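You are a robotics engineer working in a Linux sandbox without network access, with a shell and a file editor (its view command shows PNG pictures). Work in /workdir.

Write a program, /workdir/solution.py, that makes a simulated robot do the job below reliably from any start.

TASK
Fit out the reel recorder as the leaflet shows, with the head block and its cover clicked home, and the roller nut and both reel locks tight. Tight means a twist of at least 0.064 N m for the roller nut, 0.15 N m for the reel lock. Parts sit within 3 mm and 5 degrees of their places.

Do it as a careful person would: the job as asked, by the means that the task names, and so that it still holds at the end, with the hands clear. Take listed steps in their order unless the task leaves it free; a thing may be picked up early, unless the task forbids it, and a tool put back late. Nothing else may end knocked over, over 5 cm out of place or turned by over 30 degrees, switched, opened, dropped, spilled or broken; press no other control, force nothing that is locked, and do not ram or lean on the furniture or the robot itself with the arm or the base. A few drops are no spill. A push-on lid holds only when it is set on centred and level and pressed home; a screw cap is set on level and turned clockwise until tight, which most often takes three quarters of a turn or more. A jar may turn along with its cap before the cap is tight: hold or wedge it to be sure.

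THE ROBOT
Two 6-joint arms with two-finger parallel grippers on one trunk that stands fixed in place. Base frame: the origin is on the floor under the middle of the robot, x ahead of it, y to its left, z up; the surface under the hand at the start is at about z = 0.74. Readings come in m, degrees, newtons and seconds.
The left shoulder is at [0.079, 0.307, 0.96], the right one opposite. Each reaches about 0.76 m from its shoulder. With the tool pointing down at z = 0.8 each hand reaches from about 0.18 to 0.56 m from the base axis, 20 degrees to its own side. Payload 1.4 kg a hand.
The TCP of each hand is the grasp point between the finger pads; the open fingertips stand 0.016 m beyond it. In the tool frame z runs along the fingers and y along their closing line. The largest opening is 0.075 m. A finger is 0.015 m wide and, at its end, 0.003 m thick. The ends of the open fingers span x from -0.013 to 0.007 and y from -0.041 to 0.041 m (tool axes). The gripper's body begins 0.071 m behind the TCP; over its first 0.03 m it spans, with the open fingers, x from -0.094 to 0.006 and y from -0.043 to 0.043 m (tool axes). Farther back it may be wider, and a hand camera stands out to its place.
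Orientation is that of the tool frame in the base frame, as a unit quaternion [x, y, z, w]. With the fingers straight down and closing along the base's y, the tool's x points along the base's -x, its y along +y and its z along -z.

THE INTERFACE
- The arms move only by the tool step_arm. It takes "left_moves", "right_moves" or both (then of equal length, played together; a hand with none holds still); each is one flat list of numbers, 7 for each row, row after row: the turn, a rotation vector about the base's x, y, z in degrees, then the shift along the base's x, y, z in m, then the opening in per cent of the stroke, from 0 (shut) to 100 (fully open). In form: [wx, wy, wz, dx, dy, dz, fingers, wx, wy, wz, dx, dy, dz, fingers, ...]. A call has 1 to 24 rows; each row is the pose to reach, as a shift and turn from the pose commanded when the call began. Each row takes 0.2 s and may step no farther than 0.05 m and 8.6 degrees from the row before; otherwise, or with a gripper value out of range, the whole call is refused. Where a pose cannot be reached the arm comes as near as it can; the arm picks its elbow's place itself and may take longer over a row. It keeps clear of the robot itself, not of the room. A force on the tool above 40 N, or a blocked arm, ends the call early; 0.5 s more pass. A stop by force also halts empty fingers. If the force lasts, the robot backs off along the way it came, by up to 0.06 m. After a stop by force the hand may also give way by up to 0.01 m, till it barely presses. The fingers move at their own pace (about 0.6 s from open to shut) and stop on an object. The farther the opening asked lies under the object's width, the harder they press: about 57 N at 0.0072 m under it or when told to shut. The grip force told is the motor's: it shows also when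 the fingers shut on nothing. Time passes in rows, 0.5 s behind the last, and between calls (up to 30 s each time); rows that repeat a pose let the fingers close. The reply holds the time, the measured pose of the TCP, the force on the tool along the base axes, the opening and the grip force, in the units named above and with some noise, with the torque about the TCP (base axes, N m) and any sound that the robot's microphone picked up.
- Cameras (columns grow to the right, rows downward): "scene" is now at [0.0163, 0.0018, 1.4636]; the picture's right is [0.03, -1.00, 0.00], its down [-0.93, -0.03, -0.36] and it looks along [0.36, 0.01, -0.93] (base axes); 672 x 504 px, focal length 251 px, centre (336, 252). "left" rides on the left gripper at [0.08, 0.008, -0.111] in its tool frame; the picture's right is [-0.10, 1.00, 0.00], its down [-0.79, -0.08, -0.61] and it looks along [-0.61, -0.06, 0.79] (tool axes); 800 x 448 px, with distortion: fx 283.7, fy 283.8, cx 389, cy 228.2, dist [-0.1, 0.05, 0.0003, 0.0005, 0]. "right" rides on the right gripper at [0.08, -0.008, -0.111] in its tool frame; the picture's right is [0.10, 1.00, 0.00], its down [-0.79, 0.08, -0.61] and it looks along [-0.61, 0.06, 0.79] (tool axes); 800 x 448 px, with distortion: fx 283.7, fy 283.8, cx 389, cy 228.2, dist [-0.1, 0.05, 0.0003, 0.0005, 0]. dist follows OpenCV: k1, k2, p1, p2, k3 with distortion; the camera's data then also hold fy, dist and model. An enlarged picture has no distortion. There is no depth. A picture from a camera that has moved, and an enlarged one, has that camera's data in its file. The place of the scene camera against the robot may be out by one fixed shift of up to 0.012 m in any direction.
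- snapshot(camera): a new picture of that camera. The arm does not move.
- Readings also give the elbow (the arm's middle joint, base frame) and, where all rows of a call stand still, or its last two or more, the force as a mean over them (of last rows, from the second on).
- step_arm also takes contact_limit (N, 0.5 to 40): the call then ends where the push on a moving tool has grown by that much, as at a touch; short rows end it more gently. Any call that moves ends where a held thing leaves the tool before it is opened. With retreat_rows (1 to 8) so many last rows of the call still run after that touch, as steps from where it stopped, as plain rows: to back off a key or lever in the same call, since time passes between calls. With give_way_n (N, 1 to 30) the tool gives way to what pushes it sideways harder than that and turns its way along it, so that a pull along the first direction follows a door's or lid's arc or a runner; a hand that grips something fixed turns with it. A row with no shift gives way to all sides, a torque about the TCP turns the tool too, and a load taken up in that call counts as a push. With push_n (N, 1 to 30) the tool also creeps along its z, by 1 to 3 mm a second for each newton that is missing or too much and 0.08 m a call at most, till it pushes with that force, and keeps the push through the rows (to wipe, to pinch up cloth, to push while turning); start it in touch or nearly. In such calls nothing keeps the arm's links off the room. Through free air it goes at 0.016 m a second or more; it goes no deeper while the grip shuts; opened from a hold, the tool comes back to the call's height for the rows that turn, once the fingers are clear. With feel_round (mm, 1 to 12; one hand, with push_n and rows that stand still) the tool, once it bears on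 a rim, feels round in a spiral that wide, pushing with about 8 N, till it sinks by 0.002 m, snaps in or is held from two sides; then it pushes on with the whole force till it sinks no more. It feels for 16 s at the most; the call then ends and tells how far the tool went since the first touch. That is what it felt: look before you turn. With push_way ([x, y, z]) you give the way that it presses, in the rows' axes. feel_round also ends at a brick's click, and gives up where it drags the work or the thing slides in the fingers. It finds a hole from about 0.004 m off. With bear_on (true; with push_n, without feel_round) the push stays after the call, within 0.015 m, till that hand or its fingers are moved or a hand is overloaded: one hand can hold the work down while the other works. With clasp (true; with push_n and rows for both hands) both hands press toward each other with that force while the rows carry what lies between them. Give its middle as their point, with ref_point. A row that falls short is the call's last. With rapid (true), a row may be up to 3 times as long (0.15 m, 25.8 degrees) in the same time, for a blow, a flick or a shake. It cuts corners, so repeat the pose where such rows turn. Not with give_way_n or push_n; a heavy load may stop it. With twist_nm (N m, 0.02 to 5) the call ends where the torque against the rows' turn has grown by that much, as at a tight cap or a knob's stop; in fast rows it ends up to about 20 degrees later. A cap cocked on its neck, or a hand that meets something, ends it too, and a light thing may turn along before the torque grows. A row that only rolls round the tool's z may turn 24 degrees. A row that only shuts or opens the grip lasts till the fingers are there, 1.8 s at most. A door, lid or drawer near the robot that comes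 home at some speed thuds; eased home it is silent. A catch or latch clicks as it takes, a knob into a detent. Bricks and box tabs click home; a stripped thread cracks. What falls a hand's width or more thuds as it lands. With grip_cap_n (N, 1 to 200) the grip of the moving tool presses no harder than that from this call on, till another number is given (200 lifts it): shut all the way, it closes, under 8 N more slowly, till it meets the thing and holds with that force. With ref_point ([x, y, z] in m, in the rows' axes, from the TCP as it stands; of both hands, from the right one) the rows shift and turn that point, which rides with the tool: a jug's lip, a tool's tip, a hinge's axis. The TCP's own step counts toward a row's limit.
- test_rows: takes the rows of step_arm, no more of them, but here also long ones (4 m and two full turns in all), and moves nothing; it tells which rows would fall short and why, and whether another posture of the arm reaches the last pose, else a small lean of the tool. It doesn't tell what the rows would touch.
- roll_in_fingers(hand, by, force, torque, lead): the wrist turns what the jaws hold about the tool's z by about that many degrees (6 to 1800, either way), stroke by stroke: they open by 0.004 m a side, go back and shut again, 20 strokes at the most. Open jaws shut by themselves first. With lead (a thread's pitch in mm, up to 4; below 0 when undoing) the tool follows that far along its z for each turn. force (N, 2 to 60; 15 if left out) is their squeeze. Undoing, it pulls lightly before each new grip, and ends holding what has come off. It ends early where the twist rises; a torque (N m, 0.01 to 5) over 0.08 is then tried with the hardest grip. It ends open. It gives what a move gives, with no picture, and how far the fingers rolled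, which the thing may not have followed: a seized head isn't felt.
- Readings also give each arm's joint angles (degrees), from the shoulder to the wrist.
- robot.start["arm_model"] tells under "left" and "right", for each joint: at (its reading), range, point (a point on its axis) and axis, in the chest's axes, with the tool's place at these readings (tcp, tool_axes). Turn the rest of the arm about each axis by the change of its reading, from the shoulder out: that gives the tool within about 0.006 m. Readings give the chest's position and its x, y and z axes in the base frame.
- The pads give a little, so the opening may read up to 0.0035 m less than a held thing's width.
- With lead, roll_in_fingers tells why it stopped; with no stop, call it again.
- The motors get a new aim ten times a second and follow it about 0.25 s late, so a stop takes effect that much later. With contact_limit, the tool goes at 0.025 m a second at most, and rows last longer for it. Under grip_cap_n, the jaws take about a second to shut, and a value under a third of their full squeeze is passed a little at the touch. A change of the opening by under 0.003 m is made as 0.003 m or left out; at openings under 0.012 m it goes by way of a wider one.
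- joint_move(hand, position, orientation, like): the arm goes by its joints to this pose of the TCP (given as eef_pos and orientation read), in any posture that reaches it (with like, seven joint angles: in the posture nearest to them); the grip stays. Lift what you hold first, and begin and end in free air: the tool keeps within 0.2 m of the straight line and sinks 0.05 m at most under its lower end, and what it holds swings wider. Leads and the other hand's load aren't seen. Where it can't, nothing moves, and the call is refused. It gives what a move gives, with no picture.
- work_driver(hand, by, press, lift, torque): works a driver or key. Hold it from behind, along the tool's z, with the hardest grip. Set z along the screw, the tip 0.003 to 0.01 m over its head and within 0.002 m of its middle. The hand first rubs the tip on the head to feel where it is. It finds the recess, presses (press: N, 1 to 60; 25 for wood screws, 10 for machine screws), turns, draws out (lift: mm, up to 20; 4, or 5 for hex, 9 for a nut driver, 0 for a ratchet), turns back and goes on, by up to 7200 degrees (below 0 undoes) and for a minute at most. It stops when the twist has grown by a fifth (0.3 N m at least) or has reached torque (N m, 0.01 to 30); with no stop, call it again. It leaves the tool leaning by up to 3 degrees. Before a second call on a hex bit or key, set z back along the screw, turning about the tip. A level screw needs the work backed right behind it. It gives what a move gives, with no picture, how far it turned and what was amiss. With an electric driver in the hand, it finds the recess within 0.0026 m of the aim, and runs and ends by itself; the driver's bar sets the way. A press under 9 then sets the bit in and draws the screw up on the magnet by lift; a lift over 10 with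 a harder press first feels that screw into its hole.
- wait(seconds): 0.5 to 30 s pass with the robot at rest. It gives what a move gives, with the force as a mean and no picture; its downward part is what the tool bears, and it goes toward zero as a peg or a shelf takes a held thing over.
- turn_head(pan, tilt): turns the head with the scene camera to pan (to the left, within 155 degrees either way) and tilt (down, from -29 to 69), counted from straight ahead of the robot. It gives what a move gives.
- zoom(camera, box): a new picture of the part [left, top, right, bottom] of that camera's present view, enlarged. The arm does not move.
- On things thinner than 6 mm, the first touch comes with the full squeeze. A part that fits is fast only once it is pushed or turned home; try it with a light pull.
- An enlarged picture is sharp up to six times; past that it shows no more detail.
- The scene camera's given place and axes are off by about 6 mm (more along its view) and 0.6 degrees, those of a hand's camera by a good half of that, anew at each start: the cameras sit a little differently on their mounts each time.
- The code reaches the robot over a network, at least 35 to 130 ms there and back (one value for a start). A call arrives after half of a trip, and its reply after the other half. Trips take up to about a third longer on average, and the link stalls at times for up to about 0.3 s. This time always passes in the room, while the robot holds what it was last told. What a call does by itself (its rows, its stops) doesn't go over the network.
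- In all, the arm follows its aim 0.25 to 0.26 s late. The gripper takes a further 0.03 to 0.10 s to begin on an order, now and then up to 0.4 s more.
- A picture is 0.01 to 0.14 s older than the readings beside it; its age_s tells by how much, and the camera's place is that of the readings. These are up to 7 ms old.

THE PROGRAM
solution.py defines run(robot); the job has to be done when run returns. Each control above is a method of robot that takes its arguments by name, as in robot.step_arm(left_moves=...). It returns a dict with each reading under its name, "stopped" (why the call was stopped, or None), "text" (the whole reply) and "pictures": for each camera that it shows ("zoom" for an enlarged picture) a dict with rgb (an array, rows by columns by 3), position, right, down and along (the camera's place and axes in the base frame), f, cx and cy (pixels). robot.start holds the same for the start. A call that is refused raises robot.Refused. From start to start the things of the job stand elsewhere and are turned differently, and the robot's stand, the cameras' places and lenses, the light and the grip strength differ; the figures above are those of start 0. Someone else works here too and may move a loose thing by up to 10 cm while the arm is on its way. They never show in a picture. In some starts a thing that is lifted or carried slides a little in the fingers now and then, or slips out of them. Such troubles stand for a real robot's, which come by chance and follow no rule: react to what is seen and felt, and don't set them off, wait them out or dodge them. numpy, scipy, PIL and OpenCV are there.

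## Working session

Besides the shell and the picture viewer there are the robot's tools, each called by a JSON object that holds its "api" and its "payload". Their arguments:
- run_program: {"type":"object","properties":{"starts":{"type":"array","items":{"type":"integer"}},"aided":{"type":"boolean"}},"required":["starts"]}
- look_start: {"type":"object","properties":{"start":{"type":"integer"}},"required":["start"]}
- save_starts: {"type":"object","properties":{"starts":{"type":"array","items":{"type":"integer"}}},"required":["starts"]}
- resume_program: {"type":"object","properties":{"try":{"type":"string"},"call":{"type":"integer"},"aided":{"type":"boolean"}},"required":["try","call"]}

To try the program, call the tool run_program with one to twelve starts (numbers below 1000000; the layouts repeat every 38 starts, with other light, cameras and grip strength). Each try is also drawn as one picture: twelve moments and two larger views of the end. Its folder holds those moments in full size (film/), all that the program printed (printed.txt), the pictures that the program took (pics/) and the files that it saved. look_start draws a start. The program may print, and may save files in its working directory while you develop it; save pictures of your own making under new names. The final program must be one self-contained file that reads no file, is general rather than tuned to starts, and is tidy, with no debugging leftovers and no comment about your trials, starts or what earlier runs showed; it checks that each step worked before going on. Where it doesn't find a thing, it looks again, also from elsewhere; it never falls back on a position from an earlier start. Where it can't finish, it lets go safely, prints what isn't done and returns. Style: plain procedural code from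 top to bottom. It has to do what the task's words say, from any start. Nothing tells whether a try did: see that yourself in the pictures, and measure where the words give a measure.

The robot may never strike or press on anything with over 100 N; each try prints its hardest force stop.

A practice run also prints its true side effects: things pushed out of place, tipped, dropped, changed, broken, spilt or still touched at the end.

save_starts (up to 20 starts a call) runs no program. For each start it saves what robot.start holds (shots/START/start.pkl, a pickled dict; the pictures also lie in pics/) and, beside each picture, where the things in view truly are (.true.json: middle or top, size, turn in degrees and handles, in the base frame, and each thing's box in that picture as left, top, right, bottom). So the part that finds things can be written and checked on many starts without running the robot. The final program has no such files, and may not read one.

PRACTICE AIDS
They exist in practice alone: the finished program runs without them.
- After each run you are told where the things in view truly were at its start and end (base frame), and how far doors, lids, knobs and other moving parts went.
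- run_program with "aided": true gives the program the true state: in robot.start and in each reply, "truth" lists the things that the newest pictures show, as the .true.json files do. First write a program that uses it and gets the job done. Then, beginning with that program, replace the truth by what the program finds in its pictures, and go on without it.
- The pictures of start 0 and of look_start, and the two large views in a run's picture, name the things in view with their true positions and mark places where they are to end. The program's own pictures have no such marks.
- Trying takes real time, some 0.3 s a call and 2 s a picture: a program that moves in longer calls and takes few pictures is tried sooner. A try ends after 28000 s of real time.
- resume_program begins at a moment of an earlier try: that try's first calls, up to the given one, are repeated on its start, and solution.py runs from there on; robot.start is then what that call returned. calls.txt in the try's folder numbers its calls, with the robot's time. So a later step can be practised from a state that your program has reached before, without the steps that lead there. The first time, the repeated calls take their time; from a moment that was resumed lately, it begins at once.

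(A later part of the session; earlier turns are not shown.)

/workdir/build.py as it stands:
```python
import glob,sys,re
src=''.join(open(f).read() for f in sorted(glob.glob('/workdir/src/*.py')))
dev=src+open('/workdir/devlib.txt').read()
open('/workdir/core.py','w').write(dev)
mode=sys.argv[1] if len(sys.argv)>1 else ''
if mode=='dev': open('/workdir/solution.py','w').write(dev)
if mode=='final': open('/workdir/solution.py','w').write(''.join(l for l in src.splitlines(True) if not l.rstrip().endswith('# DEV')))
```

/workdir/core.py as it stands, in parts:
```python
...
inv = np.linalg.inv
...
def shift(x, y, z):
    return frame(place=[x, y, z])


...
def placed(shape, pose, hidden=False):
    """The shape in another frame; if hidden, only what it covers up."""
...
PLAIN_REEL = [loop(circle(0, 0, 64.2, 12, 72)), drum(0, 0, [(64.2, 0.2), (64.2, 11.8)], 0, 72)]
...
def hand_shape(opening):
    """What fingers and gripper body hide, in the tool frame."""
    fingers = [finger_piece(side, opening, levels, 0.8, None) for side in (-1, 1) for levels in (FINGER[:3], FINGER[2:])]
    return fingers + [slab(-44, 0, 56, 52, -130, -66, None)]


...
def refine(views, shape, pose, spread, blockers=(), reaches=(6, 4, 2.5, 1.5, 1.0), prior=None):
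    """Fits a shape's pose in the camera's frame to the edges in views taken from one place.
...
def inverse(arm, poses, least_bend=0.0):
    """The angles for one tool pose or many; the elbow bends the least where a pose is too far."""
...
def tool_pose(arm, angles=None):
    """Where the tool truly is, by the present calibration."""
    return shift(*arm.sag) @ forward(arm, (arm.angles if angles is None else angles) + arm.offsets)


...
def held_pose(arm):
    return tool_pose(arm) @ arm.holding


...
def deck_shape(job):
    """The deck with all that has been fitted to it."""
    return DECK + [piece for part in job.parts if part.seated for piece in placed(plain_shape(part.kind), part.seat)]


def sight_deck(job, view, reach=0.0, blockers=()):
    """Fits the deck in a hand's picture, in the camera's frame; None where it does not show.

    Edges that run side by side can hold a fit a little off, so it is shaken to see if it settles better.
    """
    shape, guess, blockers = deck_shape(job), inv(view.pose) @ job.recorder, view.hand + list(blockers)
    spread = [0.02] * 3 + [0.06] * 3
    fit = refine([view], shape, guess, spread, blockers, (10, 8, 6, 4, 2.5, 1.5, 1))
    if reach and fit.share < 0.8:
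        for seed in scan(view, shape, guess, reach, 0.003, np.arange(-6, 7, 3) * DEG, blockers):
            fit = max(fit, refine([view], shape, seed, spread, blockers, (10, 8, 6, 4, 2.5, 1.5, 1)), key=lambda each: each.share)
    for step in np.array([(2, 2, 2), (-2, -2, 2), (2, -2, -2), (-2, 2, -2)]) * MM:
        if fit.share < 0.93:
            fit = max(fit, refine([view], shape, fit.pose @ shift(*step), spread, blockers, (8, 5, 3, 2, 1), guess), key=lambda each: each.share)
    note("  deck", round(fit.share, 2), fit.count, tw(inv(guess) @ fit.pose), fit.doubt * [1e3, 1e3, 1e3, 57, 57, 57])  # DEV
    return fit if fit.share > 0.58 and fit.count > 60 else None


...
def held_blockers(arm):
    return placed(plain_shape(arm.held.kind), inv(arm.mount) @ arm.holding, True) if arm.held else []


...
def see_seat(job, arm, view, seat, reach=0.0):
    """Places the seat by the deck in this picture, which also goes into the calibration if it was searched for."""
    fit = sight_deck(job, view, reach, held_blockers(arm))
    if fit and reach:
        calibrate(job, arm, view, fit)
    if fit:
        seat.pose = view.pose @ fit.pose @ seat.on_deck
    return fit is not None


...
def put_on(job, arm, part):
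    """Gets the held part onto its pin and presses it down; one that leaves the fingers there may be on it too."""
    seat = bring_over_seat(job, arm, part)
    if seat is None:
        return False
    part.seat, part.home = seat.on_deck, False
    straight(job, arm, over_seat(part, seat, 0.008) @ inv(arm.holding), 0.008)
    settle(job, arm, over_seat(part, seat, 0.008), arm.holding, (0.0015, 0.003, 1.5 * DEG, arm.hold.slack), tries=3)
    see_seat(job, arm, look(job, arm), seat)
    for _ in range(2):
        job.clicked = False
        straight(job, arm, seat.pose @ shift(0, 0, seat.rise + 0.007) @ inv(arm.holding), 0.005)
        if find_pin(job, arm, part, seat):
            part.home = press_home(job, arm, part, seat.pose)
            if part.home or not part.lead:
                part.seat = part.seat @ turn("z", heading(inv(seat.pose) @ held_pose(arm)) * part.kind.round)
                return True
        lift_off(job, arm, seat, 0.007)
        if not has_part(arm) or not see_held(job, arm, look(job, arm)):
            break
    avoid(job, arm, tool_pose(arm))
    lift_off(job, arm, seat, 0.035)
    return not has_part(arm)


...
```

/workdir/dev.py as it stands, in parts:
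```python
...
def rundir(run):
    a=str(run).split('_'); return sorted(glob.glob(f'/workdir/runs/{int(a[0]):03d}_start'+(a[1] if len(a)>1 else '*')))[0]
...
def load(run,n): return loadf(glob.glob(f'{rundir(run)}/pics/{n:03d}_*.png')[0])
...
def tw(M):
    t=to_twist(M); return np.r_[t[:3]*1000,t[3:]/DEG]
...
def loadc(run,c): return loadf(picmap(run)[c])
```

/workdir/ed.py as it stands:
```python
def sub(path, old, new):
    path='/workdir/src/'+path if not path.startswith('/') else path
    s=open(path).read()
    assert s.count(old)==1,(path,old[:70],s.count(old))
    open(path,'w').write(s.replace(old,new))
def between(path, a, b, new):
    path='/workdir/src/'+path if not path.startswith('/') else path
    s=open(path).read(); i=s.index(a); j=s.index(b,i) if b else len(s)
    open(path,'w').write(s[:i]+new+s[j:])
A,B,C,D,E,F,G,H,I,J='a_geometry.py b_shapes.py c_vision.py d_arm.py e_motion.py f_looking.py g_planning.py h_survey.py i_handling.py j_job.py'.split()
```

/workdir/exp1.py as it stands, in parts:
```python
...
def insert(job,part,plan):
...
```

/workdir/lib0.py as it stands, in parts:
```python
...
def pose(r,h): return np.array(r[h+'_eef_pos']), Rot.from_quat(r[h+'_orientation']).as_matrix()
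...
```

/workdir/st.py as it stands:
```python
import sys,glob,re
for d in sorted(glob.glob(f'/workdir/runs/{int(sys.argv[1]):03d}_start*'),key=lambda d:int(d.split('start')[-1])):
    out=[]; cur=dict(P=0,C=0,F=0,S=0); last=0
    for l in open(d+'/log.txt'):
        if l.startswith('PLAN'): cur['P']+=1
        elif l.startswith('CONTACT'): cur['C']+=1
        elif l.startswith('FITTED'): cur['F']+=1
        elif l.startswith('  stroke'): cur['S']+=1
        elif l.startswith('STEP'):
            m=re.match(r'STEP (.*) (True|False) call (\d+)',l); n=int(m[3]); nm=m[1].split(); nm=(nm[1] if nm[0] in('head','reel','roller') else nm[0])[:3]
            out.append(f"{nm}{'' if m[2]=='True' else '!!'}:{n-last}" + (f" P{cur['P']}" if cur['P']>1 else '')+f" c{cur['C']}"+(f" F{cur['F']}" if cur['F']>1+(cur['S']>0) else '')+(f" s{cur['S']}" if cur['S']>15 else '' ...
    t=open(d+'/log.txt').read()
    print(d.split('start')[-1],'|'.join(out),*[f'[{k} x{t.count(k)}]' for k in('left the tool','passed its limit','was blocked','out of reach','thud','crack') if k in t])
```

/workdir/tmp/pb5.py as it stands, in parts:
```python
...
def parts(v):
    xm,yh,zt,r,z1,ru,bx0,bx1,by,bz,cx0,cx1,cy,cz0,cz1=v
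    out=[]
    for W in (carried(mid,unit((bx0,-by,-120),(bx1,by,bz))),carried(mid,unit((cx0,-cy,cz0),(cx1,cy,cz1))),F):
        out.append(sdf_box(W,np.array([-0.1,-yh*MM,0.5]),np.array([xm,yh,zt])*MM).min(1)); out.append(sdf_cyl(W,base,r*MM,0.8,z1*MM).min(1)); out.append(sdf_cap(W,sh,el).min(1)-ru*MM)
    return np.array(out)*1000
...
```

{"api": "run_program", "payload": {"starts": [20,21,22,23,24,25,81,84]}}

```text
start 20: the program ran to its end; ended at 1711 s after 955 calls; force stops 0; side effects: none; picture: runs/029_start20/film.png
truly, at the start (base frame, m): reel recorder middle [0.389, 0.04, 0.79], turned -172.0 degrees; guide roller middle [0.451, 0.304, 0.748], turned 132.0 degrees; guide roller middle [0.672, -0.418, 0.748], turned 1.0 degrees; rubber pinch roller middle [0.478, 0.445, 0.746], turned -138.0 degrees; red tape reel middle [0.515, -0.197, 0.746], turned -74.0 degrees; empty blue reel middle [0.612, 0.474, 0.746], turned 15.0 degrees; head block middle [0.388, 0.525, 0.749], turned -103.0 degrees; head cover middle [0.572, -0.388, 0.756], turned -65.0 degrees; roller nut middle [0.403, -0.17, 0.747], turned 178.0 degrees; reel lock middle [0.338, 0.253, 0.749], turned 128.0 degrees; reel lock middle [0.272, -0.289, 0.749], turned -161.0 degrees
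truly, at the end (base frame, m): reel recorder middle [0.389, 0.04, 0.79], turned -172.0 degrees; guide roller middle [0.266, 0.086, 0.822], turned 154.0 degrees; guide roller middle [0.496, 0.117, 0.822], turned 38.0 degrees; rubber pinch roller middle [0.319, 0.105, 0.82], turned 125.0 degrees; red tape reel middle [0.47, 0.008, 0.822], turned 4.0 degrees; empty blue reel middle [0.319, -0.012, 0.822], turned 11.0 degrees; head cover middle [0.408, 0.109, 0.826], turned 8.0 degrees; roller nut middle [0.32, 0.105, 0.833], turned -122.0 degrees; reel lock middle [0.47, 0.008, 0.837], turned 131.0 degrees; reel lock middle [0.319, -0.012, 0.837], turned 90.0 degrees
All parts are fitted.

start 21: the program ran to its end; ended at 1622 s after 915 calls; force stops 0; side effects: none; picture: runs/029_start21/film.png
truly, at the start (base frame, m): reel recorder middle [0.342, 0.018, 0.79], turned -96.0 degrees; guide roller middle [0.522, 0.082, 0.748], turned 100.0 degrees; guide roller middle [0.451, -0.404, 0.748], turned 97.0 degrees; rubber pinch roller middle [0.255, 0.242, 0.746], turned 180.0 degrees; red tape reel middle [0.552, -0.169, 0.746], turned -178.0 degrees; empty blue reel middle [0.59, 0.509, 0.746], turned -166.0 degrees; head block middle [0.556, 0.206, 0.749], turned 33.0 degrees; head cover middle [0.535, -0.393, 0.756], turned -111.0 degrees; roller nut middle [0.639, -0.466, 0.747], turned -142.0 degrees; reel lock middle [0.467, 0.483, 0.749], turned 148.0 degrees; reel lock middle [0.399, -0.363, 0.749], turned -61.0 degrees
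truly, at the end (base frame, m): reel recorder middle [0.342, 0.018, 0.79], turned -96.0 degrees; guide roller middle [0.293, 0.14, 0.822], turned -82.0 degrees; guide roller middle [0.267, -0.091, 0.822], turned 77.0 degrees; rubber pinch roller middle [0.261, -0.033, 0.82], turned 127.0 degrees; red tape reel middle [0.391, 0.089, 0.822], turned -95.0 degrees; empty blue reel middle [0.375, -0.062, 0.822], turned 82.0 degrees; head cover middle [0.279, 0.053, 0.826], turned 83.0 degrees; roller nut middle [0.262, -0.034, 0.833], turned 3.0 degrees; reel lock middle [0.392, 0.089, 0.837], turned 147.0 degrees; reel lock middle [0.375, -0.062, 0.837], turned 59.0 degrees
All parts are fitted.

start 22: the program ran to its end; ended at 1660 s after 918 calls; force stops 0; side effects: none; picture: runs/029_start22/film.png
truly, at the start (base frame, m): reel recorder middle [0.398, 0.06, 0.79], turned -15.0 degrees; guide roller middle [0.488, 0.505, 0.748], turned -93.0 degrees; guide roller middle [0.378, -0.169, 0.748], turned 14.0 degrees; rubber pinch roller middle [0.518, 0.42, 0.746], turned 102.0 degrees; red tape reel middle [0.502, -0.188, 0.746], turned -85.0 degrees; empty blue reel middle [0.481, 0.31, 0.746], turned -86.0 degrees; head block middle [0.647, 0.464, 0.749], turned 29.0 degrees; head cover middle [0.428, -0.335, 0.756], turned 82.0 degrees; roller nut middle [0.584, -0.309, 0.747], turned -127.0 degrees; reel lock middle [0.662, 0.309, 0.749], turned 22.0 degrees; reel lock middle [0.369, -0.415, 0.749], turned -129.0 degrees
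truly, at the end (base frame, m): reel recorder middle [0.398, 0.06, 0.79], turned -15.0 degrees; guide roller middle [0.27, 0.03, 0.822], turned -28.0 degrees; guide roller middle [0.495, -0.029, 0.822], turned -18.0 degrees; rubber pinch roller middle [0.437, -0.026, 0.82], turned 119.0 degrees; red tape reel middle [0.335, 0.12, 0.822], turned -16.0 degrees; empty blue reel middle [0.482, 0.081, 0.822], turned 162.0 degrees; head cover middle [0.354, 0.003, 0.826], turned -15.0 degrees; roller nut middle [0.438, -0.027, 0.833], turned -32.0 degrees; reel lock middle [0.483, 0.081, 0.837], turned 31.0 degrees; reel lock middle [0.336, 0.12, 0.837], turned -103.0 degrees
All parts are fitted.

start 23: the program ran to its end; ended at 1839 s after 1040 calls; force stops 0; side effects: none; picture: runs/029_start23/film.png
truly, at the start (base frame, m): reel recorder middle [0.379, 0.191, 0.79], turned 3.0 degrees; guide roller middle [0.223, 0.51, 0.748], turned -127.0 degrees; guide roller middle [0.486, -0.088, 0.748], turned -148.0 degrees; rubber pinch roller middle [0.615, 0.294, 0.746], turned -115.0 degrees; red tape reel middle [0.387, -0.038, 0.746], turned -178.0 degrees; empty blue reel middle [0.342, 0.424, 0.746], turned -77.0 degrees; head block middle [0.536, 0.688, 0.749], turned -23.0 degrees; head cover middle [0.435, -0.285, 0.756], turned -64.0 degrees; roller nut middle [0.274, -0.027, 0.747], turned 38.0 degrees; reel lock middle [0.345, 0.6, 0.749], turned 78.0 degrees; reel lock middle [0.322, -0.171, 0.749], turned 72.0 degrees; recorder leaflet middle [0.678, 0.043, 0.873], turned -90.0 degrees
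truly, at the end (base frame, m): reel recorder middle [0.379, 0.191, 0.79], turned 3.0 degrees; guide roller middle [0.498, 0.135, 0.822], turned -138.0 degrees; guide roller middle [0.266, 0.123, 0.822], turned -160.0 degrees; rubber pinch roller middle [0.443, 0.12, 0.82], turned -127.0 degrees; red tape reel middle [0.3, 0.228, 0.822], turned -179.0 degrees; empty blue reel middle [0.452, 0.237, 0.822], turned -179.0 degrees; head cover middle [0.355, 0.123, 0.826], turned 3.0 degrees; roller nut middle [0.443, 0.12, 0.833], turned 9.0 degrees; reel lock middle [0.301, 0.229, 0.837], turned 84.0 degrees; reel lock middle [0.452, 0.237, 0.837], turned 50.0 degrees
All parts are fitted.

start 24: the program ran to its end; ended at 1841 s after 1038 calls; force stops 0; side effects: none; picture: runs/029_start24/film.png
truly, at the start (base frame, m): reel recorder middle [0.441, 0.156, 0.79], turned -90.0 degrees; guide roller middle [0.232, 0.276, 0.748], turned -30.0 degrees; guide roller middle [0.454, -0.052, 0.748], turned 157.0 degrees; rubber pinch roller middle [0.289, 0.446, 0.746], turned -101.0 degrees; red tape reel middle [0.295, -0.186, 0.746], turned -94.0 degrees; empty blue reel middle [0.54, 0.412, 0.746], turned -178.0 degrees; head block middle [0.208, 0.349, 0.749], turned -13.0 degrees; head cover middle [0.544, -0.175, 0.756], turned 73.0 degrees; roller nut middle [0.457, -0.339, 0.747], turned -160.0 degrees; reel lock middle [0.557, 0.532, 0.749], turned 102.0 degrees; reel lock middle [0.3, -0.356, 0.749], turned 68.0 degrees
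truly, at the end (base frame, m): reel recorder middle [0.44, 0.156, 0.79], turned -90.0 degrees; guide roller middle [0.378, 0.272, 0.822], turned 145.0 degrees; guide roller middle [0.379, 0.04, 0.822], turned 99.0 degrees; rubber pinch roller middle [0.367, 0.096, 0.82], turned -128.0 degrees; red tape reel middle [0.482, 0.233, 0.822], turned 94.0 degrees; empty blue reel middle [0.484, 0.081, 0.822], turned 89.0 degrees; head cover middle [0.374, 0.184, 0.826], turned 90.0 degrees; roller nut middle [0.367, 0.096, 0.833], turned -160.0 degrees; reel lock middle [0.482, 0.233, 0.837], turned 120.0 degrees; reel lock middle [0.483, 0.081, 0.837], turned 175.0 degrees
All parts are fitted.

start 25: the program ran to its end; ended at 1740 s after 990 calls; force stops 0; side effects: none; picture: runs/029_start25/film.png
truly, at the start (base frame, m): reel recorder middle [0.356, 0.107, 0.79], turned -91.0 degrees; guide roller middle [0.256, 0.308, 0.748], turned 157.0 degrees; guide roller middle [0.537, -0.105, 0.748], turned -138.0 degrees; rubber pinch roller middle [0.658, 0.457, 0.746], turned -79.0 degrees; red tape reel middle [0.419, -0.136, 0.746], turned -99.0 degrees; empty blue reel middle [0.374, 0.435, 0.746], turned 150.0 degrees; head block middle [0.511, 0.178, 0.749], turned -61.0 degrees; head cover middle [0.286, -0.188, 0.756], turned -50.0 degrees; roller nut middle [0.526, -0.295, 0.747], turned 157.0 degrees; reel lock middle [0.594, 0.336, 0.749], turned -180.0 degrees; reel lock middle [0.463, -0.274, 0.749], turned -5.0 degrees
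truly, at the end (base frame, m): reel recorder middle [0.356, 0.107, 0.79], turned -91.0 degrees; guide roller middle [0.296, 0.224, 0.822], turned 136.0 degrees; guide roller middle [0.293, -0.008, 0.822], turned -79.0 degrees; rubber pinch roller middle [0.281, 0.048, 0.82], turned -63.0 degrees; red tape reel middle [0.399, 0.183, 0.822], turned -92.0 degrees; empty blue reel middle [0.397, 0.031, 0.822], turned 90.0 degrees; head cover middle [0.291, 0.136, 0.826], turned -91.0 degrees; roller nut middle [0.281, 0.048, 0.833], turned 137.0 degrees; reel lock middle [0.399, 0.183, 0.837], turned 76.0 degrees; reel lock middle [0.397, 0.031, 0.837], turned -60.0 degrees
All parts are fitted.

start 81: the program ran to its end; ended at 1884 s after 1051 calls; force stops 0; side effects: none; picture: runs/029_start81/film.png
truly, at the start (base frame, m): reel recorder middle [0.463, 0.099, 0.79], turned -93.0 degrees; guide roller middle [0.575, 0.458, 0.748], turned 18.0 degrees; guide roller middle [0.648, -0.31, 0.748], turned 60.0 degrees; rubber pinch roller middle [0.436, 0.651, 0.746], turned 0.0 degrees; red tape reel middle [0.45, -0.168, 0.746], turned -48.0 degrees; empty blue reel middle [0.508, 0.358, 0.746], turned -86.0 degrees; head block middle [0.658, 0.372, 0.749], turned 94.0 degrees; head cover middle [0.747, -0.222, 0.756], turned -69.0 degrees; roller nut middle [0.398, -0.353, 0.747], turned 48.0 degrees; reel lock middle [0.639, 0.298, 0.749], turned -71.0 degrees; reel lock middle [0.552, -0.322, 0.749], turned -133.0 degrees
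truly, at the end (base frame, m): reel recorder middle [0.463, 0.099, 0.79], turned -93.0 degrees; guide roller middle [0.408, 0.218, 0.822], turned 65.0 degrees; guide roller middle [0.395, -0.013, 0.822], turned 39.0 degrees; rubber pinch roller middle [0.386, 0.043, 0.82], turned -15.0 degrees; red tape reel middle [0.509, 0.173, 0.822], turned -94.0 degrees; empty blue reel middle [0.501, 0.022, 0.822], turned -93.0 degrees; head cover middle [0.399, 0.131, 0.826], turned 87.0 degrees; roller nut middle [0.386, 0.043, 0.833], turned 63.0 degrees; reel lock middle [0.51, 0.173, 0.837], turned -44.0 degrees; reel lock middle [0.501, 0.021, 0.837], turned -120.0 degrees
All parts are fitted.

start 84: the program ran to its end; ended at 1631 s after 906 calls; force stops 0; side effects: none; picture: runs/029_start84/film.png
truly, at the start (base frame, m): reel recorder middle [0.32, 0.021, 0.79], turned -82.0 degrees; guide roller middle [0.567, 0.479, 0.748], turned 6.0 degrees; guide roller middle [0.205, -0.211, 0.748], turned -81.0 degrees; rubber pinch roller middle [0.568, 0.416, 0.746], turned -50.0 degrees; red tape reel middle [0.425, -0.247, 0.746], turned 179.0 degrees; empty blue reel middle [0.396, 0.359, 0.746], turned -27.0 degrees; head block middle [0.249, 0.316, 0.749], turned 155.0 degrees; head cover middle [0.298, -0.244, 0.756], turned -4.0 degrees; roller nut middle [0.41, -0.421, 0.747], turned -55.0 degrees; reel lock middle [0.297, 0.546, 0.749], turned -126.0 degrees; reel lock middle [0.576, -0.175, 0.749], turned -22.0 degrees
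truly, at the end (base frame, m): reel recorder middle [0.32, 0.021, 0.79], turned -82.0 degrees; guide roller middle [0.242, 0.128, 0.822], turned -120.0 degrees; guide roller middle [0.273, -0.102, 0.822], turned -120.0 degrees; rubber pinch roller middle [0.254, -0.048, 0.82], turned -54.0 degrees; red tape reel middle [0.351, 0.101, 0.822], turned 98.0 degrees; empty blue reel middle [0.371, -0.048, 0.822], turned -85.0 degrees; head cover middle [0.25, 0.04, 0.826], turned 98.0 degrees; roller nut middle [0.254, -0.048, 0.833], turned -60.0 degrees; reel lock middle [0.351, 0.102, 0.837], turned 71.0 degrees; reel lock middle [0.371, -0.049, 0.837], turned -69.0 degrees
All parts are fitted.
```

```bash
cd /workdir && cp solution.py solution_029.py && rm -rf src_029 && cp -r src src_029 && python3 st.py 29; grep -h "^CALIB" runs/029_start*/log.txt | cut -c1-100; grep -h "^FITTED" runs/029_start*/log.txt | awk '{print $4,$2,$3}' | sort -n | head -8 | tr '\n' ';'
```

```text
20 gui:111 c2|gui:54 c2|blo:62 c2|cov:70 c2|pin:46 c2|nut:168 P2 c2|red:56 c2|blu:78 P2 c2|loc:163 c2 s17|loc:145 c2
21 gui:98 c2|gui:52 c2|blo:86 c4|cov:57 c2|pin:52 c2|nut:142 c2|red:56 c2|blu:77 P2 c2|loc:143 c2|loc:150 c2
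22 gui:94 c2|gui:66 c2|blo:60 c2|cov:55 c2|pin:54 c2|nut:152 c2|red:63 c2|blu:73 c2|loc:151 c2|loc:149 c2
23 gui:100 c2|gui:50 c2|blo:84 P2 c2|cov:78 P2 c2|pin:59 c2|nut:143 c2|red:50 c2|blu:177 c14|loc:144 c2|loc:154 c2
24 gui:109 c2|gui:54 c2|blo:68 c2|cov:50 c1|pin:51 c2|nut:164 c2|red:146 c7|blu:55 c2|loc:167 c4|loc:173 c2
25 gui:99 c2|gui:64 c2|blo:79 c2|cov:91 c2 F3|pin:71 P2 c2|nut:150 c2|red:67 c2|blu:59 c2|loc:153 c2|loc:156 c2 [was blocked x1]
81 gui:112 P2 c2|gui:58 c2|blo:90 P2 c2|cov:95 P2 c2|pin:59 c2|nut:166 c2|red:74 P2 c2|blu:66 c2|loc:156 c2|loc:173 c2 s18
84 gui:93 c2|gui:63 c2|blo:78 P2 c2|cov:58 c2|pin:55 c2|nut:146 c2|red:52 c2|blu:62 c2|loc:142 c2|loc:155 c2
CALIB left [-0.38 -0.59  0.13 -1.32 -0.17  3.91] [-0.11  0.01  0.76] 0.97 [ 395.02   41.54  810.    
CALIB right [ 0.29 -0.52  0.85 -0.1   3.18  2.12] [0.06 0.27 1.31] 1.0 [ 391.74   36.61  810.     -0
CALIB left [-0.93 -0.25  0.02 -1.13 -1.97  1.94] [-0.03 -0.08  2.27] 1.0 [345.62  18.26 810.    -0. 
CALIB right [-0.23 -0.43  0.17 -0.86  0.39  1.5 ] [-0.02  0.4   1.33] 1.0 [347.29  17.74 810.    -0.
CALIB left [ 0.6  -0.46  1.13  1.3  -0.11  2.48] [0.08 0.03 2.74] 0.96 [392.21  65.13 810.     0.   
CALIB right [ 1.32 -0.51  0.71 -1.31  0.01 -2.65] [-0.08  0.04  1.71] 0.92 [393.77  66.43 810.     0
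CALIB left [ 0.58 -0.43 -0.69 -1.48  0.18 -1.87] [-0.09  0.08  0.38] 0.98 [391.88 190.49 810.     0.
CALIB right [-1.74 -0.88  2.03  0.91  1.07  2.45] [0.22 0.08 4.25] 0.92 [386.93 179.88 810.     0.  
CALIB left [ 0.31 -0.7   1.89  2.32 -2.36  0.76] [ 0.13 -0.01  4.11] 0.89 [426.05 165.61 810.     0.
CALIB right [ 0.73 -0.12  1.42  1.48 -0.84 -2.04] [0.02 0.1  3.62] 0.94 [424.98 162.63 810.     0.  
CALIB left [ 0.97 -0.54  1.12  1.27  1.27  0.94] [0.11 0.04 3.81] 0.91 [348.89 108.27 810.    -0.   
CALIB right [ 0.13 -0.17  1.74  2.28  3.14  3.27] [0.08 0.25 5.42] 0.94 [345.75 103.03 810.    -0.  
CALIB left [-0.45 -0.88  0.44 -2.39 -0.59  1.57] [-0.04 -0.01  1.73] 1.0 [472.82  98.66 810.    -0. 
CALIB right [ 0.48 -0.33  0.3  -1.63  2.41 -0.85] [0.   0.25 1.19] 0.96 [472.33  96.66 810.    -0.  
CALIB left [ 0.75 -0.49  1.42  2.09  1.28 -0.55] [ 0.09 -0.09  4.02] 1.0 [306.75  20.03 810.     0. 
CALIB right [ 1.37 -0.47  0.87 -0.04  1.12 -2.58] [-0.14  0.16  1.44] 1.0 [312.09  23.07 810.     0.
0.56 reel lock;0.57 reel lock;0.66 guide roller;0.69 guide roller;0.7 guide roller;0.7 reel lock;0.71 reel lock;0.71 reel lock;
```

```bash
cd /workdir && cat ct.sh seg.sh; echo; ./ct.sh 29_23 7 | cut -c1-170; echo; ./ct.sh 29_24 6 | cut -c1-170; echo; grep -B3 -A6 "was blocked" runs/029_start25/log.txt | cut -c1-260
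```

```text
./seg.sh $1 $2 '^[A-Z]|lined|  deck|  held' | awk '/lined/{l="L"$3" r"$5; next} /deck/{d="deck "$2"/"$3; next} /held/{h="held "$2; next} {sub(/CONTACT [a-z]* [a-z]*/,"  "); print $0, l, d, h; l=""}'
#!/bin/bash
# seg.sh RUN_START stepindex(1..10) pattern
d=$(ls -d /workdir/runs/$(printf %03d $((10#${1%_*})))_start${1#*_})
awk -v k=$2 'n==k-1{print} /^STEP/{n++}' $d/log.txt | grep -E "${3:-^[A-Z]|lined|^travel}" | sed 's/np.float64//g' | cut -c1-${W:-110}

PLAN red reel left 6 2.8 False call 514   
   [ 2.93 -0.41  0.12  0.61  0.31  0.02] L1 r67 deck 0.87/395 held 0.79
SPOT [0. 0.] [0. 0.]  deck 0.87/395 held 0.79
   [-0.16 -0.16 -7.3   1.25  2.48  0.39] L3 r67 deck 0.8/398 held 0.8
FITTED red reel 0.87 468 [-0.51 -0.47 -0.4  -0.09  0.23  0.12] True  deck 0.86/445 held 0.8
STEP red reel True call 564 t 945.2 cpu 107  deck 0.86/445 held 0.8

PLAN roller nut right 12 3.1 False call 332   
   [ 3.74 -0.32  2.03 -0.36 -0.37  0.41] L2 r54 deck 0.88/694 held 0.97
SPOT [0. 0.] [0. 0.]  deck 0.88/694 held 0.97
   [ 0.17  0.6  -4.59  0.25  0.58 -2.93] L3 r57 deck 0.88/684 held 0.99
STROKES left 0 200 10.5  deck 0.88/684 held 0.99
FITTED roller nut 0.9 264 [-0.23  0.35  7.64 -2.02 -0.13 -0.  ] True  deck 0.85/389 held 0.99
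FITTED roller nut 0.91 255 [-0.19  0.45  1.8  -1.99 -0.59  0.  ] True  deck 0.85/396 held 0.99
STEP roller nut True call 496 t 847.7 cpu 59  deck 0.85/396 held 0.99

  press 20 [-0.88  1.88 -2.04  0.38  0.41  0.05] False False
[302 t405 r send5] p [275.72 133.47 834.93] lag [-0.17  9.64  4.96 -0.68 -0.82 -0.2 ] F [0.9, 2.1, 28.7] op 40.0  
  press 26 [-2.1   3.52 -4.53  0.6   0.69  0.05] False False
[303 t407 r send5] p [278.22 134.74 841.32] lag [-0.08 12.31  6.25 -0.86 -1.37 -0.15] F [-1.2, -2.9, 5.9] op 40.0  stopped in row 5 (right hand): the arm was blocked; the commanded pose is now the measured one
  press 32 [-0.46  0.81  1.87 -0.02  0.06 -0.02] False False
[304 t408 r send5] p [278.42 134.94 842.3 ] lag [-0.01  0.11  0.01 -0.   -0.07 -0.01] F [-1.5, -3.2, 3.6] op 40.0  
[306 t411 r send3] p [278.52 134.85 842.39] lag [ 0.01  0.   -0.01 -0.01 -0.    0.01] F [-3.2, -4.9, 2.2] op 59.1  
[307 t412 r bearings0] p [278.9  134.67 843.08] lag [ 0.03  0.04  0.07 -0.1  -0.05  0.01] F [-0.2, -0.2, 0.0] op 59.1  
[308 t413 r send6] p [280.18 135.57 878.67] lag [ 0.09  1.21 -0.54  0.63  0.01  0.03] F [-5.5, -10.2, -1.5] op 59.1  
  pic 108 (call 310) snapshot {'camera': 'right'}
```

```bash
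cd /workdir && ./ct.sh 29_23 8 | cut -c1-150; echo; ./ct.sh 29_24 7 | cut -c1-150; echo; W=150 ./seg.sh 29_25 4 '^[A-Z]|press|heard'
```

```text
PLAN blue reel left 0 2.4 False call 564   
   [ 4.65 -1.1  -3.23  1.91  1.42 -0.47] L2 r75 deck 0.65/542 held 0.75
SPOT [0. 0.] [0. 0.]  deck 0.65/542 held 0.75
   [ 1.19 -0.48  3.4  -0.17  0.07  0.28] L2 r74 deck 0.82/528 held 0.74
SPOT [0. 0.] [ 0.59 -0.24]  deck 0.82/528 held 0.74
   [ 0.69 -0.76  3.42  0.04  0.24  0.2 ] L3 r74 deck 0.88/529 held 0.74
   [ 0.67 -0.68  3.44  0.05  0.23  0.2 ]  deck 0.89/531 held 0.74
SPOT [-0.25  0.25] [ 0.93 -0.58]  deck 0.89/531 held 0.74
   [0.4  0.92 3.4  0.33 0.25 0.26] L4 r74 deck 0.85/526 held 0.74
   [0.48 0.71 3.35 0.4  0.28 0.15]  deck 0.87/527 held 0.75
SPOT [-0.5  0. ] [ 1.29 -0.36]  deck 0.87/527 held 0.75
   [-0.18 -0.31  3.45  0.16  0.37  0.17] L4 r74 deck 0.89/532 held 0.74
   [-0.2  -0.06  3.39  0.13  0.39  0.23]  deck 0.86/533 held 0.74
SPOT [-0.75  0.75] [ 1.44 -0.38]  deck 0.86/533 held 0.74
   [-1.8   0.52  3.44  0.38  0.83 -0.16] L4 r75 deck 0.88/536 held 0.75
   [-1.77  0.53  3.39  0.39  0.84 -0.19]  deck 0.87/535 held 0.67
   [ 5.16 -0.96 -2.78  1.9   1.4  -0.31] L1 r75 deck 0.65/526 held 0.74
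SPOT [-0.5 -1. ] [ 0.94 -0.5 ]  deck 0.65/526 held 0.74
   [-0.71 -0.81  3.18 -0.15  1.01  0.12] L3 r74 deck 0.88/546 held 0.75
   [-0.67 -0.76  3.15 -0.14  1.02  0.1 ]  deck 0.88/545 held 0.75
SPOT [-0.5  1. ] [ 0.85 -0.38]  deck 0.88/545 held 0.75
   [ -0.43   1.38 -11.62   0.69   1.66  -0.16] L1 r75 deck 0.88/468 held 0.76
FITTED blue reel 0.81 468 [-0.37  0.15 -0.32 -0.17  0.07  0.7 ] True  deck 0.86/587 held 0.76
STEP blue reel True call 741 t 1168.9 cpu 134  deck 0.86/587 held 0.76

PLAN red reel left 0 6.4 False call 496   
   [ 3.91  1.58 -0.89  0.01 -0.67  0.43] L2 r-10 deck 0.89/178 held 0.77
SPOT [0. 0.] [0. 0.]  deck 0.89/178 held 0.77
   [ 0.72 -0.35 -0.27  0.6   0.21  0.06] L4 r-10 deck 0.88/174 held 0.79
   [ 0.75 -0.26 -0.26  0.62  0.22  0.09]  deck 0.86/174 held 0.79
SPOT [-0.25  0.25] [ 0.38 -0.13]  deck 0.86/174 held 0.79
   [-0.2   1.05 -0.65  1.75  0.6   0.28] L4 r-10 deck 0.83/180 held 0.79
   [-0.18  1.15 -0.65  1.68  0.62  0.29]  deck 0.84/181 held 0.78
SPOT [-0.5  -0.25] [0.41 0.32]  deck 0.84/181 held 0.78
   [-1.29 -1.4  -1.03  1.97  0.89 -0.18] L4 r-10 deck 0.85/175 held 0.79
SPOT [-0.5  -0.25] [ 0.02 -0.25]  deck 0.85/175 held 0.79
   [ -0.26  -1.15 -11.26  -0.56   0.92  -0.04] L4 r-9 deck 0.88/171 held 0.78
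FITTED red reel 0.72 462 [-0.07 -0.74 -0.61 -0.53 -0.31  0.64] True  deck 0.84/177 held 0.78
STEP red reel True call 642 t 1035.5 cpu 71  deck 0.84/177 held 0.78

PLAN head cover right 12 5.0 False call 242
CONTACT head cover [ 4.37  0.01 -1.5   0.02 -0.03 -0.07]
SPOT [0. 0.] [0. 0.]
CONTACT head cover [-0.96  0.14 -2.78  0.51  1.42  0.02]
  press 8 [-0.71  0.53  0.94  0.19  0.2  -0.09] False False
  press 14 [-0.83  1.54 -0.56  0.3   0.38 -0.03] False False
  press 20 [-0.88  1.88 -2.04  0.38  0.41  0.05] False False
  press 26 [-2.1   3.52 -4.53  0.6   0.69  0.05] False False
  press 32 [-0.46  0.81  1.87 -0.02  0.06 -0.02] False False
FITTED head cover 0.96 416 [ 0.34  0.2   1.34 -0.56 -0.21 -0.28] False
PRESS left 12 11.9
FITTED head cover 0.96 425 [ 0.7   0.27  1.61 -0.25  0.67 -0.09] False
  press 8 [-0.74 -0.11  1.04 -0.01  0.2   0.04] False False
  press 14 [-1.04 -0.58  0.15 -0.15  0.25  0.05] False False
[326 t444 l send5] p [279.19 136.2  838.76] lag [-0.07  4.35  3.58  0.55  0.68 -0.01] F [-0.9, 0.2, 21.0] op 40.0  heard: snap
  press 20 [-1.33 -0.96 -1.2  -0.24  0.23  0.07] True True
FITTED head cover 0.85 416 [ 0.43  0.25  0.25 -0.31 -0.47 -0.07] True
STEP head cover True call 333 t 450.4 cpu 41
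```

```bash
cd /workdir && W=130 ./seg.sh 29_23 8 '^[A-Z]|  deck|  pic.*snapshot' | head -40; cat dev.py | head -60
```

```text
PLAN blue reel left 0 2.4 False call 564
  pic 191 (call 567) snapshot {'camera': 'left'}
  pic 193 (call 571) snapshot {'camera': 'left'}
  pic 195 (call 578) snapshot {'camera': 'left'}
  pic 197 (call 582) snapshot {'camera': 'left'}
  deck 0.89 489 [-2.56 -0.35  0.83 -0.03  0.22 -0.23] [0.14 0.08 0.18 0.09 0.09 0.06]
  pic 199 (call 586) snapshot {'camera': 'left'}
  deck 0.86 543 [-2.38 -0.24  0.43 -0.03  0.3  -0.03] [0.14 0.08 0.17 0.09 0.08 0.06]
  pic 200 (call 591) snapshot {'camera': 'left'}
  deck 0.84 531 [-2.19 -0.33  0.45 -0.22  0.37 -0.05] [0.14 0.08 0.16 0.1  0.08 0.06]
  pic 201 (call 593) snapshot {'camera': 'left'}
  deck 0.83 525 [-2.26 -0.33  0.53 -0.2   0.38 -0.06] [0.14 0.07 0.16 0.1  0.08 0.06]
  pic 202 (call 596) snapshot {'camera': 'left'}
  deck 0.65 542 [-3.18 -0.9   2.08 -1.63 -1.32  0.32] [0.13 0.07 0.16 0.11 0.09 0.05]
CONTACT blue reel [ 4.65 -1.1  -3.23  1.91  1.42 -0.47]
SPOT [0. 0.] [0. 0.]
  pic 204 (call 602) snapshot {'camera': 'left'}
  deck 0.83 538 [-2.82  0.11  0.49 -0.17  0.53  0.05] [0.14 0.07 0.16 0.09 0.08 0.06]
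  pic 205 (call 605) snapshot {'camera': 'left'}
  deck 0.85 528 [-2.44  0.09  0.36 -0.19  0.46 -0.01] [0.14 0.07 0.16 0.1  0.08 0.06]
  pic 206 (call 608) snapshot {'camera': 'left'}
  deck 0.82 528 [-3.09 -0.42  0.48 -0.42  0.62  0.01] [0.14 0.07 0.16 0.1  0.07 0.06]
CONTACT blue reel [ 1.19 -0.48  3.4  -0.17  0.07  0.28]
SPOT [0. 0.] [ 0.59 -0.24]
  pic 208 (call 611) snapshot {'camera': 'left'}
  deck 0.88 531 [-2.88 -0.35  1.06 -0.29  0.42  0.11] [0.14 0.07 0.16 0.09 0.08 0.05]
  pic 209 (call 615) snapshot {'camera': 'left'}
  deck 0.87 535 [-3.07  0.16  0.94 -0.28  0.47  0.03] [0.14 0.07 0.16 0.1  0.08 0.05]
  pic 210 (call 617) snapshot {'camera': 'left'}
  deck 0.88 530 [-2.57  0.79  0.65 -0.23  0.44  0.18] [0.14 0.07 0.16 0.1  0.08 0.05]
  pic 211 (call 620) snapshot {'camera': 'left'}
  deck 0.88 529 [-2.94  0.09  0.28 -0.46  0.59  0.25] [0.14 0.07 0.16 0.09 0.08 0.04]
CONTACT blue reel [ 0.69 -0.76  3.42  0.04  0.24  0.2 ]
  pic 213 (call 624) snapshot {'camera': 'left'}
  deck 0.89 531 [-2.42  0.5   0.58 -0.34  0.43  0.25] [0.14 0.07 0.16 0.09 0.08 0.04]
CONTACT blue reel [ 0.67 -0.68  3.44  0.05  0.23  0.2 ]
SPOT [-0.25  0.25] [ 0.93 -0.58]
  pic 215 (call 630) snapshot {'camera': 'left'}
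  deck 0.84 532 [-2.51 -0.1   0.71 -0.19  0.39 -0.06] [0.13 0.07 0.15 0.09 0.08 0.06]
  pic 216 (call 633) snapshot {'camera': 'left'}
import sys,glob,json,pickle,time
sys.path.insert(0,'/workdir')
from core import *
np.set_printoptions(precision=2,suppress=True,linewidth=200)
def rundir(run):
    a=str(run).split('_'); return sorted(glob.glob(f'/workdir/runs/{int(a[0]):03d}_start'+(a[1] if len(a)>1 else '*')))[0]
def loadf(f):
    c=json.load(open(f[:-4]+'.json')); c['rgb']=cv2.imread(f)[:,:,::-1].copy(); v=prepare(c); v.raw=c['rgb']; v.file=f; return v
def load(run,n): return loadf(glob.glob(f'{rundir(run)}/pics/{n:03d}_*.png')[0])
def draw(view,shape,pose,blockers=(),im=None,col=(255,0,0),sp=3):
    im=np.clip(view.rgb,0,255).astype('u1') if im is None else im
    e=outline(view,shape,pose,blockers,sp)
    for u,n in zip(e.spots,e.normals): cv2.circle(im,(int(u[0]*16),int(u[1]*16)),10,col,-1,cv2.LINE_AA,4)
    return im
def sheet(ims,cols=2,out='/workdir/tmp/m.png',w=None):
    if w: ims=[cv2.resize(i,(w,int(i.shape[0]*w/i.shape[1])),interpolation=cv2.INTER_AREA) for i in ims]
    h=max(i.shape[0] for i in ims); W=max(i.shape[1] for i in ims); S=np.zeros((h*((len(ims)+cols-1)//cols),W*cols,3),'u1')
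    for j,i in enumerate(ims): S[(j//cols)*h:(j//cols)*h+i.shape[0],(j%cols)*W:(j%cols)*W+i.shape[1]]=i
    cv2.imwrite(out,S[:,:,::-1])
def tw(M):
    t=to_twist(M); return np.r_[t[:3]*1000,t[3:]/DEG]
def readpose(r,h): return frame(Rotation.from_quat(r[h+'_orientation']).as_matrix(),r[h+'_eef_pos'])
def picmap(run):
    d=rundir(run); files=[f for f in sorted(glob.glob(d+'/pics/*.png'),key=lambda f:int(f.split('/')[-1].split('_')[0])) if '/000_' not in f]
    calls=[int(l.split()[0]) for l in open(d+'/calls.txt') if l.split()[-1] in('snapshot','zoom')]
    return dict(zip(calls[::-1],files[::-1]))
def loadc(run,c): return loadf(picmap(run)[c])
```

```bash
cd /workdir && cat > tmp/cz.py <<'E'
import glob,re
for d in sorted(glob.glob('runs/02[4569]_start*')):
    seq=[];name=None
    for l in open(d+'/log.txt'):
        if l.startswith(('PLAN','STEP')):
            if len(seq)>2 and any(1.2<z for z in seq[1:]): print(d[5:],name,seq)
            seq=[]; name=l[5:20]
        elif l.startswith('CONTACT'):
            seq.append(round(float(re.search(r'\[(.*)\]',l)[1].split()[2]),1))
E
python3 tmp/cz.py; cat > tmp/dk.py <<'E'
import sys; sys.path.insert(0,'/workdir')
from dev import *
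job=SimpleNamespace(**pickle.load(open(rundir('29_23')+'/job_564.pkl','rb')))
arm=job.arms[0]; part=job.parts[7]
def view_of(c):
    v=loadc('29_23',c); P=v.pose@inv(arm.given_mount); arm.angles=inverse(arm,P); v.pose=tool_pose(arm)@arm.mount; v.hand=placed(hand_shape(0.0439),inv(arm.mount)); return v
last=None
for c in (586,591,593,596,602):
    v=view_of(c)
    bl=placed(PLAIN_REEL,inv(v.pose)@job.recorder@part.seat@shift(0,0,0.027),True)
    shape,guess=deck_shape(job),inv(v.pose)@job.recorder; sp=[0.02]*3+[0.06]*3
    f=sight_deck(job,v,0,bl); print(c,round(f.share,2),tw(inv(guess)@f.pose))
    if last is not None:
        for r in ((10, 8, 6, 4, 2.5, 1.5, 1),(8,5,3,2,1),(5,3,2,1)):
            g=refine([v],shape,inv(v.pose)@last,sp,v.hand+bl,r,guess); print('    ',r,round(g.share,2),tw(inv(guess)@g.pose))
    if f.share>0.8: last=v.pose@f.pose
E
cd tmp && python3 dk.py
```

```text
024_start40 blue reel left  [1.3, -0.2, 0.1, 0.0, 1.3, 0.0, -0.0, 0.0, 1.3, 0.1, 0.0, -0.2]
024_start43 guide roller ri [1.1, 0.0, 0.1, 0.1, 1.1, -0.4, -0.3, 0.0, -0.2, -0.5, 1.3, -0.1, -0.1, -0.3, -0.5, -0.2]
024_start43 roller nut righ [2.0, 2.0, -4.6]
024_start43 reel lock left  [2.1, -0.0, 2.4, -0.1, -5.6]
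024_start52 guide roller ri [-3.2, 5.0, 4.5, -0.3, -0.8, 2.3, -6.2]
024_start56 head block left [3.6, 0.0, 1.4, -10.2]
024_start56 reel lock left  [2.3, 2.4, -5.7]
026_start83 red reel right  [-0.0, -0.3, 3.8, -0.1, -0.3, 4.7, -0.7, -25.5]
029_start23 blue reel left  [-3.2, 3.4, 3.4, 3.4, 3.4, 3.4, 3.5, 3.4, 3.4, 3.4, -2.8, 3.2, 3.1, -11.6]
586 0.85 [-1.76 -0.04  0.78 -0.03  0.3  -0.17]
591 0.82 [-1.64 -0.23  0.45 -0.17  0.35 -0.13]
     (10, 8, 6, 4, 2.5, 1.5, 1) 0.83 [-1.64 -0.23  0.45 -0.17  0.35 -0.13]
     (8, 5, 3, 2, 1) 0.82 [-1.65 -0.21  0.44 -0.19  0.35 -0.11]
     (5, 3, 2, 1) 0.85 [-1.62 -0.18  0.49 -0.16  0.31 -0.08]
593 0.82 [-1.47 -0.34  0.46 -0.19  0.32 -0.11]
     (10, 8, 6, 4, 2.5, 1.5, 1) 0.82 [-1.47 -0.36  0.45 -0.18  0.33 -0.12]
     (8, 5, 3, 2, 1) 0.82 [-1.48 -0.34  0.45 -0.2   0.33 -0.11]
     (5, 3, 2, 1) 0.82 [-1.48 -0.34  0.46 -0.19  0.32 -0.1 ]
596 0.87 [-2.72 -0.59  0.35 -0.45  0.6  -0.02]
     (10, 8, 6, 4, 2.5, 1.5, 1) 0.82 [-2.69 -0.7   0.32 -0.37  0.62 -0.12]
     (8, 5, 3, 2, 1) 0.82 [-2.69 -0.69  0.32 -0.37  0.62 -0.12]
     (5, 3, 2, 1) 0.82 [-2.71 -0.7   0.31 -0.39  0.64 -0.12]
602 0.83 [-2.24  0.11  0.84 -0.2   0.49 -0.03]
     (10, 8, 6, 4, 2.5, 1.5, 1) 0.83 [-2.24  0.11  0.84 -0.19  0.49 -0.03]
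     (8, 5, 3, 2, 1) 0.81 [-2.25  0.11  0.85 -0.21  0.48 -0.01]
     (5, 3, 2, 1) 0.82 [-2.23  0.11  0.87 -0.17  0.46 -0.02]
```

```bash
cd /workdir && cat > tmp/e30.py <<'E'
import sys; sys.path.insert(0,'/workdir')
from ed import *
sub(F,"def sight_deck(job, view, reach=0.0, blockers=()):","def sight_deck(job, view, reach=0.0, blockers=(), last_seen=None):")
sub(F,'''    if reach and fit.share < 0.8:
''','''    if last_seen is not None and fit.share < 0.85:
        fit = max(fit, refine([view], shape, inv(view.pose) @ last_seen, spread, blockers, (5, 3, 2, 1), guess), key=lambda each: each.share)
    if reach and fit.share < 0.8:
''')
sub(I,"fit = sight_deck(job, view, reach, held_blockers(arm))","fit = sight_deck(job, view, reach, held_blockers(arm), seat.pose @ inv(seat.on_deck))")
sub(I,"            if part.home or not part.lead:\n","            if part.home or (not part.lead and (held_pose(arm) - seat.pose)[2, 3] < seat.rise - 0.003):\n")
E
python3 tmp/e30.py && python3 build.py dev && python3 -c "import solution"
```

```text
(no output)
```

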